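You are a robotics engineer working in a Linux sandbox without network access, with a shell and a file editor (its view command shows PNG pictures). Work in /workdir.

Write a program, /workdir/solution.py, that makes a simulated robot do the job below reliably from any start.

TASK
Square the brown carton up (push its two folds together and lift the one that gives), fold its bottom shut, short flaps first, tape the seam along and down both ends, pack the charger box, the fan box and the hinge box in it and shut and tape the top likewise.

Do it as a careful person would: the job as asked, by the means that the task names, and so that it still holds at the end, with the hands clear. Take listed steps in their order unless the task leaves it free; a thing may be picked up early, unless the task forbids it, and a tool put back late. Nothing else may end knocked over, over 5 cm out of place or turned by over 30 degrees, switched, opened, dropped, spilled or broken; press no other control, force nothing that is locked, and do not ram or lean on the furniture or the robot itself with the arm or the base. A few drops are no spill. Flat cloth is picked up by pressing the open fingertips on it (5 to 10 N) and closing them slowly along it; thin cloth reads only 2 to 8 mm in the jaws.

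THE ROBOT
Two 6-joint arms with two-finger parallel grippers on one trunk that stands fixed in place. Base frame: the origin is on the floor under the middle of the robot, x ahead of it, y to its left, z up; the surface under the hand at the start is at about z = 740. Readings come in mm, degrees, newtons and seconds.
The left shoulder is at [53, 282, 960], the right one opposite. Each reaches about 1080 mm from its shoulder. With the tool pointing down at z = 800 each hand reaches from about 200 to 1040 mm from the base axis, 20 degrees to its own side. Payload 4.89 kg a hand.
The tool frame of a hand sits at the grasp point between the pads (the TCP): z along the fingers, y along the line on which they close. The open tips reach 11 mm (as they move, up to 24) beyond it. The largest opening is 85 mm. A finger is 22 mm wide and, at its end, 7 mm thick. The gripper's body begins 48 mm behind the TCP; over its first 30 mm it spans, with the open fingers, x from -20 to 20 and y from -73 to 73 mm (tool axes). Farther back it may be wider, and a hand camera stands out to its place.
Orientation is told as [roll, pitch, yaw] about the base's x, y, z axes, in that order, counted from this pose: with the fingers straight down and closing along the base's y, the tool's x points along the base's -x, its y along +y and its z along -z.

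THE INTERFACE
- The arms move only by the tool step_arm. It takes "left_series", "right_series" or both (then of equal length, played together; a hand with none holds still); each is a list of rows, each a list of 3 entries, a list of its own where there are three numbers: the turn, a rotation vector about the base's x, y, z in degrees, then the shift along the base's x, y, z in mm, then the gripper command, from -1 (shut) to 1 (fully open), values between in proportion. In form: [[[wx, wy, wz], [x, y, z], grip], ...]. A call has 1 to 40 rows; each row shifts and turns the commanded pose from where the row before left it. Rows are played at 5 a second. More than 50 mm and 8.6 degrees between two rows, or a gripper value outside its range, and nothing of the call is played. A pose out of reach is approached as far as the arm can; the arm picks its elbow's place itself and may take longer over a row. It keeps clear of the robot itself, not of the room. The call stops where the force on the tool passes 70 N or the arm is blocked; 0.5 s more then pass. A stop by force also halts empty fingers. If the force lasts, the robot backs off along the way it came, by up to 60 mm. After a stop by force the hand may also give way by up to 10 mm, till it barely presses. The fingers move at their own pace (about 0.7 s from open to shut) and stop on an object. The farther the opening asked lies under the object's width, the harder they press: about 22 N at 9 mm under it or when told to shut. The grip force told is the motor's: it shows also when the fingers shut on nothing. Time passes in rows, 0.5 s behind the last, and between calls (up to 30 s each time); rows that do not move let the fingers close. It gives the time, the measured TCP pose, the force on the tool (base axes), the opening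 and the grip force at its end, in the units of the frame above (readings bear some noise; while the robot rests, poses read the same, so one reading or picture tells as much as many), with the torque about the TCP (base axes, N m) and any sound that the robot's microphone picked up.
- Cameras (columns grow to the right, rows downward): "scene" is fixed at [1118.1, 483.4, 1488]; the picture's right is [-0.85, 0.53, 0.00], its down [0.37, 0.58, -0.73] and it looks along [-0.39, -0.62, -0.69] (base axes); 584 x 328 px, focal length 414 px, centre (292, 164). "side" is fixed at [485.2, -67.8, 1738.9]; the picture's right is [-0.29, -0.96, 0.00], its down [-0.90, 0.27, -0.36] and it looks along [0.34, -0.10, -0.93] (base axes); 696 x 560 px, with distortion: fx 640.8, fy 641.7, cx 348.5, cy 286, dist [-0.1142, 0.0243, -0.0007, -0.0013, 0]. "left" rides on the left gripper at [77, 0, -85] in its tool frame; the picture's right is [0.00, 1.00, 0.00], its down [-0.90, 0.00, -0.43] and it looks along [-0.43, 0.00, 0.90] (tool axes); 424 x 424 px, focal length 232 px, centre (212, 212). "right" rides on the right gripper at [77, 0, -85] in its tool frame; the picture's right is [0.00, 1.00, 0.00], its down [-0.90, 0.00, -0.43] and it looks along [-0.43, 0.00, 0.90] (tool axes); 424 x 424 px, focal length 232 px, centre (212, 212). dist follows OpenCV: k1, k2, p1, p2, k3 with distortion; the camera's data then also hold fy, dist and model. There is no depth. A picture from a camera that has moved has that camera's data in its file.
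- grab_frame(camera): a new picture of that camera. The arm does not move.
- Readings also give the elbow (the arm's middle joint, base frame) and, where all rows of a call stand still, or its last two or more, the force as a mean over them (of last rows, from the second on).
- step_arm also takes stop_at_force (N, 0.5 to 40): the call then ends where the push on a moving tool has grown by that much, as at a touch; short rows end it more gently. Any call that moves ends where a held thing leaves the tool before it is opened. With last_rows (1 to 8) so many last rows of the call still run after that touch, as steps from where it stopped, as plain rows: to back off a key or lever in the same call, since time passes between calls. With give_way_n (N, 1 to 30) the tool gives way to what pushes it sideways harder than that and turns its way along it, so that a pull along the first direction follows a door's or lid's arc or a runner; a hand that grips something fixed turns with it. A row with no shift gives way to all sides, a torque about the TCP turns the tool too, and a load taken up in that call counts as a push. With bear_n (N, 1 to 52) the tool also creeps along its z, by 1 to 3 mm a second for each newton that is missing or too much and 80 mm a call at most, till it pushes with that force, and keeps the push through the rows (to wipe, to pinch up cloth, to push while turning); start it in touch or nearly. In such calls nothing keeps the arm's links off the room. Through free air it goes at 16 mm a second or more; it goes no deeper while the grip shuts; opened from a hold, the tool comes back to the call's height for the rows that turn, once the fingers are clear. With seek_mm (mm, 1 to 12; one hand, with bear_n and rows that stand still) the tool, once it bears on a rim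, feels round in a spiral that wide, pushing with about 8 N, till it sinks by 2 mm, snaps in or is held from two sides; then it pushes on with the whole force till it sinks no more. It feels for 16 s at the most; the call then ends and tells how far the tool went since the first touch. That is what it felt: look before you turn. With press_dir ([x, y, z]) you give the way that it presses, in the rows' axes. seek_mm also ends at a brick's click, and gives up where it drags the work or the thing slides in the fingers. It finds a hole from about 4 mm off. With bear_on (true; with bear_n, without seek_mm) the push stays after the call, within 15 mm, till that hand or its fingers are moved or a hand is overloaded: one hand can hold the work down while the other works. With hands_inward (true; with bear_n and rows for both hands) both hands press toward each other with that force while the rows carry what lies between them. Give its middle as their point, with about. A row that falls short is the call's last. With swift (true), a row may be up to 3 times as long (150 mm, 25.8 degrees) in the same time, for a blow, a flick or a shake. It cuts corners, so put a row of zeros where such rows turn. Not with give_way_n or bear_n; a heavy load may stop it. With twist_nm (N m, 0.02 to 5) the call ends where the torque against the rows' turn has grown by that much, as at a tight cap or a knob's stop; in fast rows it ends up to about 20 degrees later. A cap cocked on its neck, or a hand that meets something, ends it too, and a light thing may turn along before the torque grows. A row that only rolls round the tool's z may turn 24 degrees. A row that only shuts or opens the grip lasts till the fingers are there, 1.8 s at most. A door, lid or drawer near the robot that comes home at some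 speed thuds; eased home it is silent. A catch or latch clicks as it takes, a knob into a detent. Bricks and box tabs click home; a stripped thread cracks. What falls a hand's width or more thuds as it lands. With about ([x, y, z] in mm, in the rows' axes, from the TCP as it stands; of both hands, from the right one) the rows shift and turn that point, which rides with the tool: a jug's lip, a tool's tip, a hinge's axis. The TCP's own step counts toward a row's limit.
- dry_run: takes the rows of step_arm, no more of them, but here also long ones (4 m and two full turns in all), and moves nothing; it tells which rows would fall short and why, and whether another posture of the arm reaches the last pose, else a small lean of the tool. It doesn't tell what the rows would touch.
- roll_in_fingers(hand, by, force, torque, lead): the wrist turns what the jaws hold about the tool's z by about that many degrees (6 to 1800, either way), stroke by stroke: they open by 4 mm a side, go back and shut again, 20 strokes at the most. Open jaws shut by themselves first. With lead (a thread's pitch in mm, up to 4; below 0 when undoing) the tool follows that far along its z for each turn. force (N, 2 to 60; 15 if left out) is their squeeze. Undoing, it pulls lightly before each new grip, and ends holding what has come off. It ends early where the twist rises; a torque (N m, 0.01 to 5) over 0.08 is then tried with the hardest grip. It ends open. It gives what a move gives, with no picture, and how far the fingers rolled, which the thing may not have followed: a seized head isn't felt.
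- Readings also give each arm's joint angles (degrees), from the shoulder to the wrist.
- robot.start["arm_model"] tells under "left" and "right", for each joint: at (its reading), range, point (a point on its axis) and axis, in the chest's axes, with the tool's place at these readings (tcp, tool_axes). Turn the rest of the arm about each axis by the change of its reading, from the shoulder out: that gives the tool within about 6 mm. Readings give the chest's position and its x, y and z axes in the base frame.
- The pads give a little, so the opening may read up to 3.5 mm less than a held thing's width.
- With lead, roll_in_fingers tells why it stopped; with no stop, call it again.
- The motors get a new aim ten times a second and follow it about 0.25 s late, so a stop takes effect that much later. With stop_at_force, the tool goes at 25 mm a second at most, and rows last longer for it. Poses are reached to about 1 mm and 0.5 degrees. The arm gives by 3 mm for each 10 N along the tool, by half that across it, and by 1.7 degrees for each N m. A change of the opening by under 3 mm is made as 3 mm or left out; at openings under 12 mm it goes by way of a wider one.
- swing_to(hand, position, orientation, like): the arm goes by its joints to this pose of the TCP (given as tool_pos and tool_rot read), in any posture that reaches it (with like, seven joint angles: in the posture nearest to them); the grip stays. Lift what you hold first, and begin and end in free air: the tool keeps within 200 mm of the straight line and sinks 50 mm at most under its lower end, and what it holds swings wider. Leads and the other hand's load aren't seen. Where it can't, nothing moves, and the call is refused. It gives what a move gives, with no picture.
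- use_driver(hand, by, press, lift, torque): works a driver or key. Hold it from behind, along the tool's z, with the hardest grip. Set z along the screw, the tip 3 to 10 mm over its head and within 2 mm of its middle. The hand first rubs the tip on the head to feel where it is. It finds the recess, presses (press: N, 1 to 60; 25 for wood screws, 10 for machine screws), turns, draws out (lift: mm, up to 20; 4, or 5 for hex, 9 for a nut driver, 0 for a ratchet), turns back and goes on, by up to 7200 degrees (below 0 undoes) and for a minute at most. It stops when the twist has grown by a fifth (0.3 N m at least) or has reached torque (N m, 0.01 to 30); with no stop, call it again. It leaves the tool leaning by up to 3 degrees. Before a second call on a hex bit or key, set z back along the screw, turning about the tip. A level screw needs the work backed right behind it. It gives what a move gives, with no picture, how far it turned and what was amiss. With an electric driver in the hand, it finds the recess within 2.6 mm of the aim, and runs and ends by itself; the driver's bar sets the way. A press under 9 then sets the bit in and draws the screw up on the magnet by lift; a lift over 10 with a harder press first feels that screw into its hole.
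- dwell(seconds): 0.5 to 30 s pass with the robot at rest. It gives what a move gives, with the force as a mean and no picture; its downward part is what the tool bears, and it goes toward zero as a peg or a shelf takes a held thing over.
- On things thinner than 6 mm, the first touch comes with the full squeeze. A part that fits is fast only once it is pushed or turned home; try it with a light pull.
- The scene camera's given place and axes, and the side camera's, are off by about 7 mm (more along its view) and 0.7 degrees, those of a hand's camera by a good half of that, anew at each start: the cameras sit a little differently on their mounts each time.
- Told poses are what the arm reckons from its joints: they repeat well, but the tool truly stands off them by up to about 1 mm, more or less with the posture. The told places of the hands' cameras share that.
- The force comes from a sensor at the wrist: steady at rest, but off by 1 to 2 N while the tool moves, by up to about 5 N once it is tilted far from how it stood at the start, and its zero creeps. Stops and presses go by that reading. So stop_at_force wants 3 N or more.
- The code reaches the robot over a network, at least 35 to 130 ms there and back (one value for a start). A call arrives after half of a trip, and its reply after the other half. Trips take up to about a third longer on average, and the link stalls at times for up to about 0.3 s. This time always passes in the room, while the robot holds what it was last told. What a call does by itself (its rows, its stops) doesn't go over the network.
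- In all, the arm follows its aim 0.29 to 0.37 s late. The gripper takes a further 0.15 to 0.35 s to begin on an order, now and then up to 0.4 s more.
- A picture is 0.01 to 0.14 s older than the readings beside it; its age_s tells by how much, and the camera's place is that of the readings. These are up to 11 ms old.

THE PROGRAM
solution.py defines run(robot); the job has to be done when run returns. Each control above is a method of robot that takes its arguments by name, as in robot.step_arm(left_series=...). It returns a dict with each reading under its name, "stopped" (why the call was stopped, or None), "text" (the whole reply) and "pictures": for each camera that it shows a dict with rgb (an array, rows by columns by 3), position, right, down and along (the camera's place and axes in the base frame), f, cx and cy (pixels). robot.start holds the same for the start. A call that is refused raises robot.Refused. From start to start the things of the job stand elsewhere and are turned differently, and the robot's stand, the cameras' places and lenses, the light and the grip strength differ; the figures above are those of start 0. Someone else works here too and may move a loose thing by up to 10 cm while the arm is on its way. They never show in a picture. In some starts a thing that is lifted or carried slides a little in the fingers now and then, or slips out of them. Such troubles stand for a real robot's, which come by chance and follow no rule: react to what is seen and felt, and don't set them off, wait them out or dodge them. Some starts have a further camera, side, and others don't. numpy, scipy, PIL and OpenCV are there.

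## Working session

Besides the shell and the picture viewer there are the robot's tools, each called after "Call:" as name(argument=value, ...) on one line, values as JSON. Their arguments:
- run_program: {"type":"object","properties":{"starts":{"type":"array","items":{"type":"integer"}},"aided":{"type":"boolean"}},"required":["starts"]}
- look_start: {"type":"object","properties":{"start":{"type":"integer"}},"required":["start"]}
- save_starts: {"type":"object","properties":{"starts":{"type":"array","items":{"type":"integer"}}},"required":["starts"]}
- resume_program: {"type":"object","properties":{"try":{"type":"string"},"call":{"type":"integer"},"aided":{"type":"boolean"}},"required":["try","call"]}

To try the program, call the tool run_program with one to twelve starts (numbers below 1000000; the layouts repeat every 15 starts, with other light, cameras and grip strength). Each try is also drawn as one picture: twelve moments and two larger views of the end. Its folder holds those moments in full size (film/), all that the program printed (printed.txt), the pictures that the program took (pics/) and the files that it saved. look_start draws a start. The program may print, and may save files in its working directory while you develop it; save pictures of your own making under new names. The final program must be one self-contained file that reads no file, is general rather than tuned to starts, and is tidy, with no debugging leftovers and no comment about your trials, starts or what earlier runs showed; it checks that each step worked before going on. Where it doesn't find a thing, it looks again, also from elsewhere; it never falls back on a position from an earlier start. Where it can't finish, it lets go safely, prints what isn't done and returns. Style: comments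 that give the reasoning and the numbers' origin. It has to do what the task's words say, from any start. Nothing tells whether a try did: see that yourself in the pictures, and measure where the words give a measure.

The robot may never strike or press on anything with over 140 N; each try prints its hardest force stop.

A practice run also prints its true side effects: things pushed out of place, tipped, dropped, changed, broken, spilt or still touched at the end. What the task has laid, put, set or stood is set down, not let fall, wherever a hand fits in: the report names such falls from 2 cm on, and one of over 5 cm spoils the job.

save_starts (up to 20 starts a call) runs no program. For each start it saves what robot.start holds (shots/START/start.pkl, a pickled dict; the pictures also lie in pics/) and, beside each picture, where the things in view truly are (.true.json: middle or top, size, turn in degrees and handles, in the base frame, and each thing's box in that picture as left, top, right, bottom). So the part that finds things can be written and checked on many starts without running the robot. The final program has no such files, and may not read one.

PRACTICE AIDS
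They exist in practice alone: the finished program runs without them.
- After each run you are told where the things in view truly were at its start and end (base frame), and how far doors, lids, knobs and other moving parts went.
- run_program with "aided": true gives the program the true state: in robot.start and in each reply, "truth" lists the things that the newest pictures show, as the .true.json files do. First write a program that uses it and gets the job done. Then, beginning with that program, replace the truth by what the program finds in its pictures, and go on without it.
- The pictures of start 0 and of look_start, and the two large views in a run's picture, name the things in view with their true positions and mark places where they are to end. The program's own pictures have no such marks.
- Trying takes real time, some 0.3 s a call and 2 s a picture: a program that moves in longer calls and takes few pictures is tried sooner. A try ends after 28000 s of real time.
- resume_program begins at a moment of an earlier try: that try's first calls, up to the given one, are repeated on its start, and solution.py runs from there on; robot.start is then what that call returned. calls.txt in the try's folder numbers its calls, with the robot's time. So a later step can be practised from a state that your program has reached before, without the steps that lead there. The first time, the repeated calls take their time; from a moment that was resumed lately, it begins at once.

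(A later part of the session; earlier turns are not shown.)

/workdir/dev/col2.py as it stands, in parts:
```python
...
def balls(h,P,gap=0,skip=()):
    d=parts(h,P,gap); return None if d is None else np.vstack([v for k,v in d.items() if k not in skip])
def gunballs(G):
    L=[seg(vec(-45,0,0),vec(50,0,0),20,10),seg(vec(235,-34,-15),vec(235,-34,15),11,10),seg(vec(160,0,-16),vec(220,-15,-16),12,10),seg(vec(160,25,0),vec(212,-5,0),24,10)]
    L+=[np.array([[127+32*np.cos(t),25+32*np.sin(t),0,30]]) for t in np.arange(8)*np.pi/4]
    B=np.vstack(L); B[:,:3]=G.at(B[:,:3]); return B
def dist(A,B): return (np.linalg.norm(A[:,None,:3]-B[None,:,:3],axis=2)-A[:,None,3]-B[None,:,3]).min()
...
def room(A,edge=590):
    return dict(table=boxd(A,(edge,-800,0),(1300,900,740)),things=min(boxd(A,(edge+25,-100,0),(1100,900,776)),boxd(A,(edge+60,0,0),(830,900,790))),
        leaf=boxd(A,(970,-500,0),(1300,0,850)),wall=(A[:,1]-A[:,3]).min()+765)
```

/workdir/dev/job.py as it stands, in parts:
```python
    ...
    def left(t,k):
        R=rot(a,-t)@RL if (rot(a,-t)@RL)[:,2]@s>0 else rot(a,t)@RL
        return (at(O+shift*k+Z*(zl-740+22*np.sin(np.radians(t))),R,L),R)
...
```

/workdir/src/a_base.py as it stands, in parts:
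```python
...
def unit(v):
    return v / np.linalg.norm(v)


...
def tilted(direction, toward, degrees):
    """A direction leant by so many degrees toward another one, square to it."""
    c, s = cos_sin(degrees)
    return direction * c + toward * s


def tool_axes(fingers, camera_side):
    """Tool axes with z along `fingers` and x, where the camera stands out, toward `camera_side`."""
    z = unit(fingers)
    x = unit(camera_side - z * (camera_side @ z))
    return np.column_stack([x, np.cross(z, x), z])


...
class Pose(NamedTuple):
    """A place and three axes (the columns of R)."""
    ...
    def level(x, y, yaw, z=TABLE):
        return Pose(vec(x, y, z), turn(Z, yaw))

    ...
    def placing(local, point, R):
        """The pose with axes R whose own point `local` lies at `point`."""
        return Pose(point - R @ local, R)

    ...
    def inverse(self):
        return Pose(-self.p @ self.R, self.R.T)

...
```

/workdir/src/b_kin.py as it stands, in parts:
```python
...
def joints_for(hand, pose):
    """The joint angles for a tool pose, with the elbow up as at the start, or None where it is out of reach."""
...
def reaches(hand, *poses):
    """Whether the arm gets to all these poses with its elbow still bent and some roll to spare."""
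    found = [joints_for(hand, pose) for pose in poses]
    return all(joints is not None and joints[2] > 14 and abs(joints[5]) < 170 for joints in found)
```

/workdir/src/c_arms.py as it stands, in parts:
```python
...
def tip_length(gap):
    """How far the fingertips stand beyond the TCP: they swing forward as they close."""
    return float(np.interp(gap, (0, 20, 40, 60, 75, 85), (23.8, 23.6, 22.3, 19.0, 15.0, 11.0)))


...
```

View /workdir/tmp/a.png

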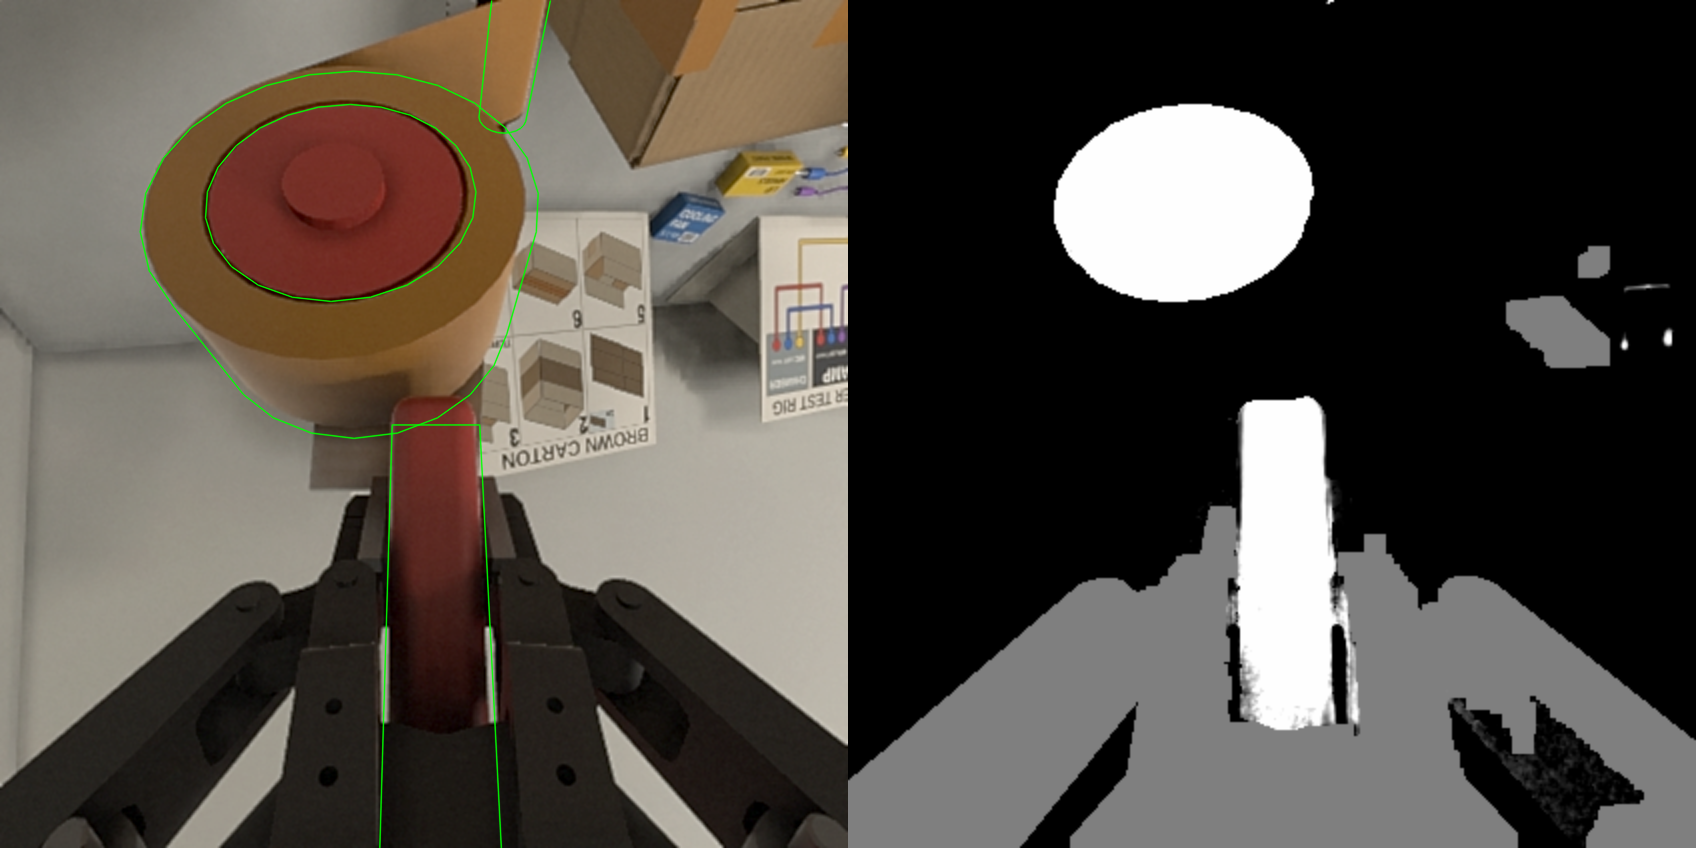

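```bash
cd /workdir; cat > src/f_poses.py <<'E'


# ---------------------------------------------------------------- poses at the carton
# Each takes `middle`, the middle of the carton's walls with x along it (pointing to the robot's right) and y across
# it (away from the robot).

CLASP_GAP = 60.0


def clasping(hand, middle, pitch, half):
    """Two spread fingertips on an end wall, `half` from the middle, pitched about the carton's length.

    At pitch 0 they point down, below 0 away from the robot.  Leaning in by 25 degrees keeps the body of
    the gripper off the flaps.
    """
    inward = X if hand == 'left' else -X
    axes = tool_axes(tilted(tilted(-Z, -Y, pitch), inward, 25), -inward)
    return middle @ Pose.placing(vec(-11, 0, tip_length(CLASP_GAP)), -inward * half, axes)


def folding(middle, hinge, axes, angle, radius, gap=SHUT):
    """A fingertip on the outer face of the flap at `hinge`, bent in by `angle`, at `radius` from its crease.

    Of an open hand it is the finger on the flap's side.
    """
    outward = np.sign(hinge[0]) * X if abs(hinge[0]) > LONG / 2 else np.sign(hinge[1]) * Y
    face = tilted(outward, Z, angle)
    aside, thick = (np.sign(axes[:, 1] @ outward) * (gap / 2 + 3.5), 3.5) if gap else (0, 7)
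    stand_off = BOARD / 2 + 11 * abs(axes[:, 0] @ face) + thick * abs(axes[:, 1] @ face)
    tip = hinge + tilted(Z, -outward, angle) * radius + face * stand_off
    return middle @ Pose.placing(vec(0, aside, tip_length(gap)), tip, axes)


def short_flap(hand, middle, angle, radius):
    """The left hand, shut, leans well out; the right one is open, so that it comes to rest on both short flaps."""
    if hand == 'left':
        return folding(middle, vec(-HALF_LONG + BOARD / 2, -20, SHORT_HINGE), tool_axes(tilted(-Z, X, 38), -X), angle, radius)
    return folding(middle, vec(HALF_LONG - BOARD / 2, -20, SHORT_HINGE), tool_axes(-Z, -Y), angle, radius, OPEN)


def long_flap(hand, middle, angle, radius):
    """The left hand takes the far flap and the right one the near flap, each leaning away from the other."""
    if hand == 'left':
        away = unit(Y - X)
        return folding(middle, vec(-10, HALF_WIDE - BOARD / 2, LONG_HINGE), tool_axes(tilted(-Z, -away, 45), away), angle, radius)
    return folding(middle, vec(20, -HALF_WIDE + BOARD / 2, LONG_HINGE), tool_axes(tilted(-Z, Y, 20), -Y), angle, radius)


HOLD_GAP = 66.0


def holding_down(middle):
    """The left hand with a finger on each long flap, near the left end and leaning out of the gun's way."""
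    return middle @ Pose.placing(vec(11, 0, tip_length(HOLD_GAP)), vec(-70, 0, RIM), tool_axes(tilted(-Z, X, 30), -X))


def gun_in_hand(slant=45.0, ahead=33.0, up=0.0):
    """The gun's frame in the tool's: its length is `slant` off the fingers, which hold it at (ahead, 0, up)."""
    length = tilted(Z, X, slant)
    return Pose.placing(vec(ahead, 0, up), np.zeros(3), np.column_stack([length, -Y, np.cross(length, -Y)]))


def rolling(middle, held, along, height, rise):
    """The roller's middle over the seam at (along, height), with the handle `rise` degrees up from the left."""
    length, side = -tilted(-X, Z, rise), tilted(Z, X, rise)
    gun = Pose.placing(ROLLER, vec(along, 0, height), np.column_stack([length, side, np.cross(length, side)]))
    return middle @ gun @ held.inverse()
E
cat > dev/t2.py <<'E'
exec(open('dev/v.py').read()); exec(open('dev/col2.py').read())
import sys
H=gun_in_hand()
def states(M,far=105,near=17):
    S=[]
    for a,b,r in((0,0,64),(45,40,64),(88,60,35),(88,90,35)): S.append((f'sh{b}',short_flap('left',M,a,r),0,short_flap('right',M,b,65),85,None))
    for a in(0,45,90): S.append((f'lf{a}',long_flap('left',M,a,56),0,short_flap('right',M,90,65),85,None))
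    for a in(0,45,90): S.append((f'rf{a}',long_flap('left',M,90,50),0,long_flap('right',M,a,56),0,None))
    T=RIM+8
    for n,w in(('far',(122,RIM-60,far)),('cor',(120,T,far)),('top',(100,T,85)),('mid',(10,T,85))): S.append((n,holding_down(M),66,rolling(M,H,*w),22,1))
    for n,w in(('m2',(10,T,85)),('m3',(-40,T,70)),('m4',(-80,T,50)),('nc',(-115,T,30)),('nw',(-122,RIM-10,near)),('ne',(-122,RIM-60,near)),('off',(-190,RIM,near))): S.append((n,long_flap('left',M,90,22),0,rolling(M,H,*w),22,1))
    return S
def ev(x,y,gam,z,edge=590,show=False,**k):
    M=Pose.level(x,y,-gam,z); m=999
    for n,L,gl,R,gr,g in states(M,**k):
        if not reaches('left',L): return 'L-'+n
        if not reaches('right',R): return 'R-'+n
        A=balls('left',L,gl); B=balls('right',R,gr)
        if g: B=np.vstack([B,gunballs(R@H)])
        d=dict(arm=dist(A,B)+(20 if not g else 0),**{'l'+k[:2]:v for k,v in room(balls('left',L,gl,('tips',)),edge).items()},**{'r'+k[:2]:v for k,v in room(B,edge).items() if z>850 or k!='things'})
        if show: print(n,{k:round(v) for k,v in d.items() if v<70},joints_for('left',L),joints_for('right',R))
        w=min(d,key=d.get)
        if d[w]<m: m=d[w]; W=n+w
    return f'{W}{m:.0f}'
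if __name__=='__main__':
  ev(735,-240,45,867,show=True)
  for z in(867,792.7):
    print(z)
    for y in(-200,-240,-280):
        for x in(720,760,800): print(f'  {x} {y}',*[f'{g}:{ev(x,y,g,z):9s}' for g in(30,35,40,45,50,55)])
E
python3 dev/t2.py
```

```text
sh0 {} [ 34.1  31.9  87.8 157.2  83.3  -8.6] [ -1.5  32.1  70.9 103.   90.  -46.5]
sh40 {'arm': 54} [ 34.9  39.5  77.4 154.6  83.8  -8. ] [  1.1  29.1  77.4 106.5  90.  -43.9]
sh60 {'arm': 57} [ 34.8  41.1  81.  159.7  83.7  -8.1] [  2.1  28.7  80.7 109.4  90.  -42.9]
sh90 {'arm': 32} [ 34.8  41.1  81.  159.7  83.7  -8.1] [  2.7  29.7  84.4 114.2  90.  -42.3]
lf0 {} [ 19.6  54.1  47.5 120.1  48.2 -63.3] [  2.7  29.7  84.4 114.2  90.  -42.3]
lf45 {'arm': 49} [ 22.6  53.   52.  126.   49.2 -59.5] [  2.7  29.7  84.4 114.2  90.  -42.3]
lf90 {'arm': 43} [ 24.   54.2  55.4 131.7  49.8 -57.8] [  2.7  29.7  84.4 114.2  90.  -42.3]
rf0 {} [ 23.6  54.3  55.  131.1  49.6 -58.3] [ -9.8  13.1 102.7 127.7  73.8 -53.1]
rf45 {} [ 23.6  54.3  55.  131.1  49.6 -58.3] [ -6.   18.6  97.6 129.1  74.6 -49.2]
rf90 {'arm': 59} [ 23.6  54.3  55.  131.1  49.6 -58.3] [ -4.4  23.2  97.5 134.1  74.9 -47.7]
far {'rwa': 69} [ 34.   44.5  69.9 144.   84.5  -9.6] [-19.6  36.8  69.3 117.5  44.2 -53.6]
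cor {} [ 34.   44.5  69.9 144.   84.5  -9.6] [-19.6  34.5  62.9 108.9  44.2 -53.5]
top {} [ 34.   44.5  69.9 144.   84.5  -9.6] [-13.5  20.4  85.4 136.8  55.2 -50.7]
mid {'arm': 54} [ 34.   44.5  69.9 144.   84.5  -9.6] [ -8.5  12.8  96.2 142.6  57.9 -45.6]
m2 {'arm': 27} [ 21.8  55.   53.2 128.6  49.  -60.6] [ -8.5  12.8  96.2 142.6  57.9 -45.6]
m3 {'arm': 24} [ 21.8  55.   53.2 128.6  49.  -60.6] [  2.6   5.3 109.6 160.8  72.7 -43.3]
m4 {'arm': 20} [ 21.8  55.   53.2 128.6  49.  -60.6] [ 19.8   6.  120.1 183.1  96.3 -45.8]
nc {'arm': 36} [ 21.8  55.   53.2 128.6  49.  -60.6] [ 36.6  18.9 123.4 208.1 120.2 -55.1]
nw {'arm': 52} [ 21.8  55.   53.2 128.6  49.  -60.6] [ 43.1  34.2 121.2 229.6 130.7 -67.3]
ne {'arm': 69} [ 21.8  55.   53.2 128.6  49.  -60.6] [ 43.1  41.6 120.6 236.4 130.7 -67.3]
off {} [ 21.8  55.   53.2 128.6  49.  -60.6] [ 51.9  34.  118.1 223.6 139.1 -63.7]
867
  720 -200 30:m4arm20   35:m4arm20   40:m4arm20   45:m4arm20   50:m4arm20   55:offarm-6 
  760 -200 30:m4arm20   35:m4arm20   40:m4arm20   45:m4arm20   50:offarm20  55:offarm-23
  800 -200 30:R-cor     35:m4arm20   40:m4arm20   45:m4arm20   50:offarm-2  55:L-lf0    
  720 -240 30:m4arm20   35:m4arm20   40:m4arm20   45:m4arm20   50:m4arm20   55:offarm7  
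  760 -240 30:m4arm20   35:m4arm20   40:m4arm20   45:m4arm20   50:m4arm20   55:L-lf0    
  800 -240 30:R-cor     35:m4arm20   40:m4arm20   45:m4arm20   50:L-lf0     55:L-lf0    
  720 -280 30:m4arm20   35:m4arm20   40:m4arm20   45:m4arm20   50:m4arm20   55:offarm16 
  760 -280 30:m4arm20   35:m4arm20   40:m4arm20   45:m4arm20   50:m4arm20   55:L-lf0    
  800 -280 30:R-far     35:R-cor     40:m4arm20   45:L-lf0     50:L-lf0     55:L-lf0    
792.7
  720 -200 30:farrle17  35:m4arm20   40:m4arm20   45:m4arm20   50:m4arm20   55:m4arm20  
  760 -200 30:farrle-13 35:farrle-7  40:farrle2   45:farrle15  50:m4arm20   55:offarm16 
  800 -200 30:farrle-30 35:farrle-30 40:farrle-30 45:farrle-18 50:farrle-6  55:L-lf0    
  720 -240 30:farrle17  35:m4arm20   40:m4arm20   45:m4arm20   50:m4arm20   55:m4arm20  
  760 -240 30:farrle-13 35:farrle-7  40:farrle2   45:farrle15  50:m4arm20   55:offarm17 
  800 -240 30:farrle-30 35:farrle-30 40:farrle-30 45:farrle-18 50:L-lf0     55:L-lf0    
  720 -280 30:R-ne      35:m4arm20   40:m4arm20   45:m4arm20   50:m4arm20   55:m4arm20  
  760 -280 30:farrle-13 35:farrle-7  40:farrle2   45:farrle15  50:m4arm20   55:L-lf0    
  800 -280 30:farrle-30 35:farrle-30 40:farrle-30 45:L-lf0     50:L-lf0     55:L-lf0    
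```

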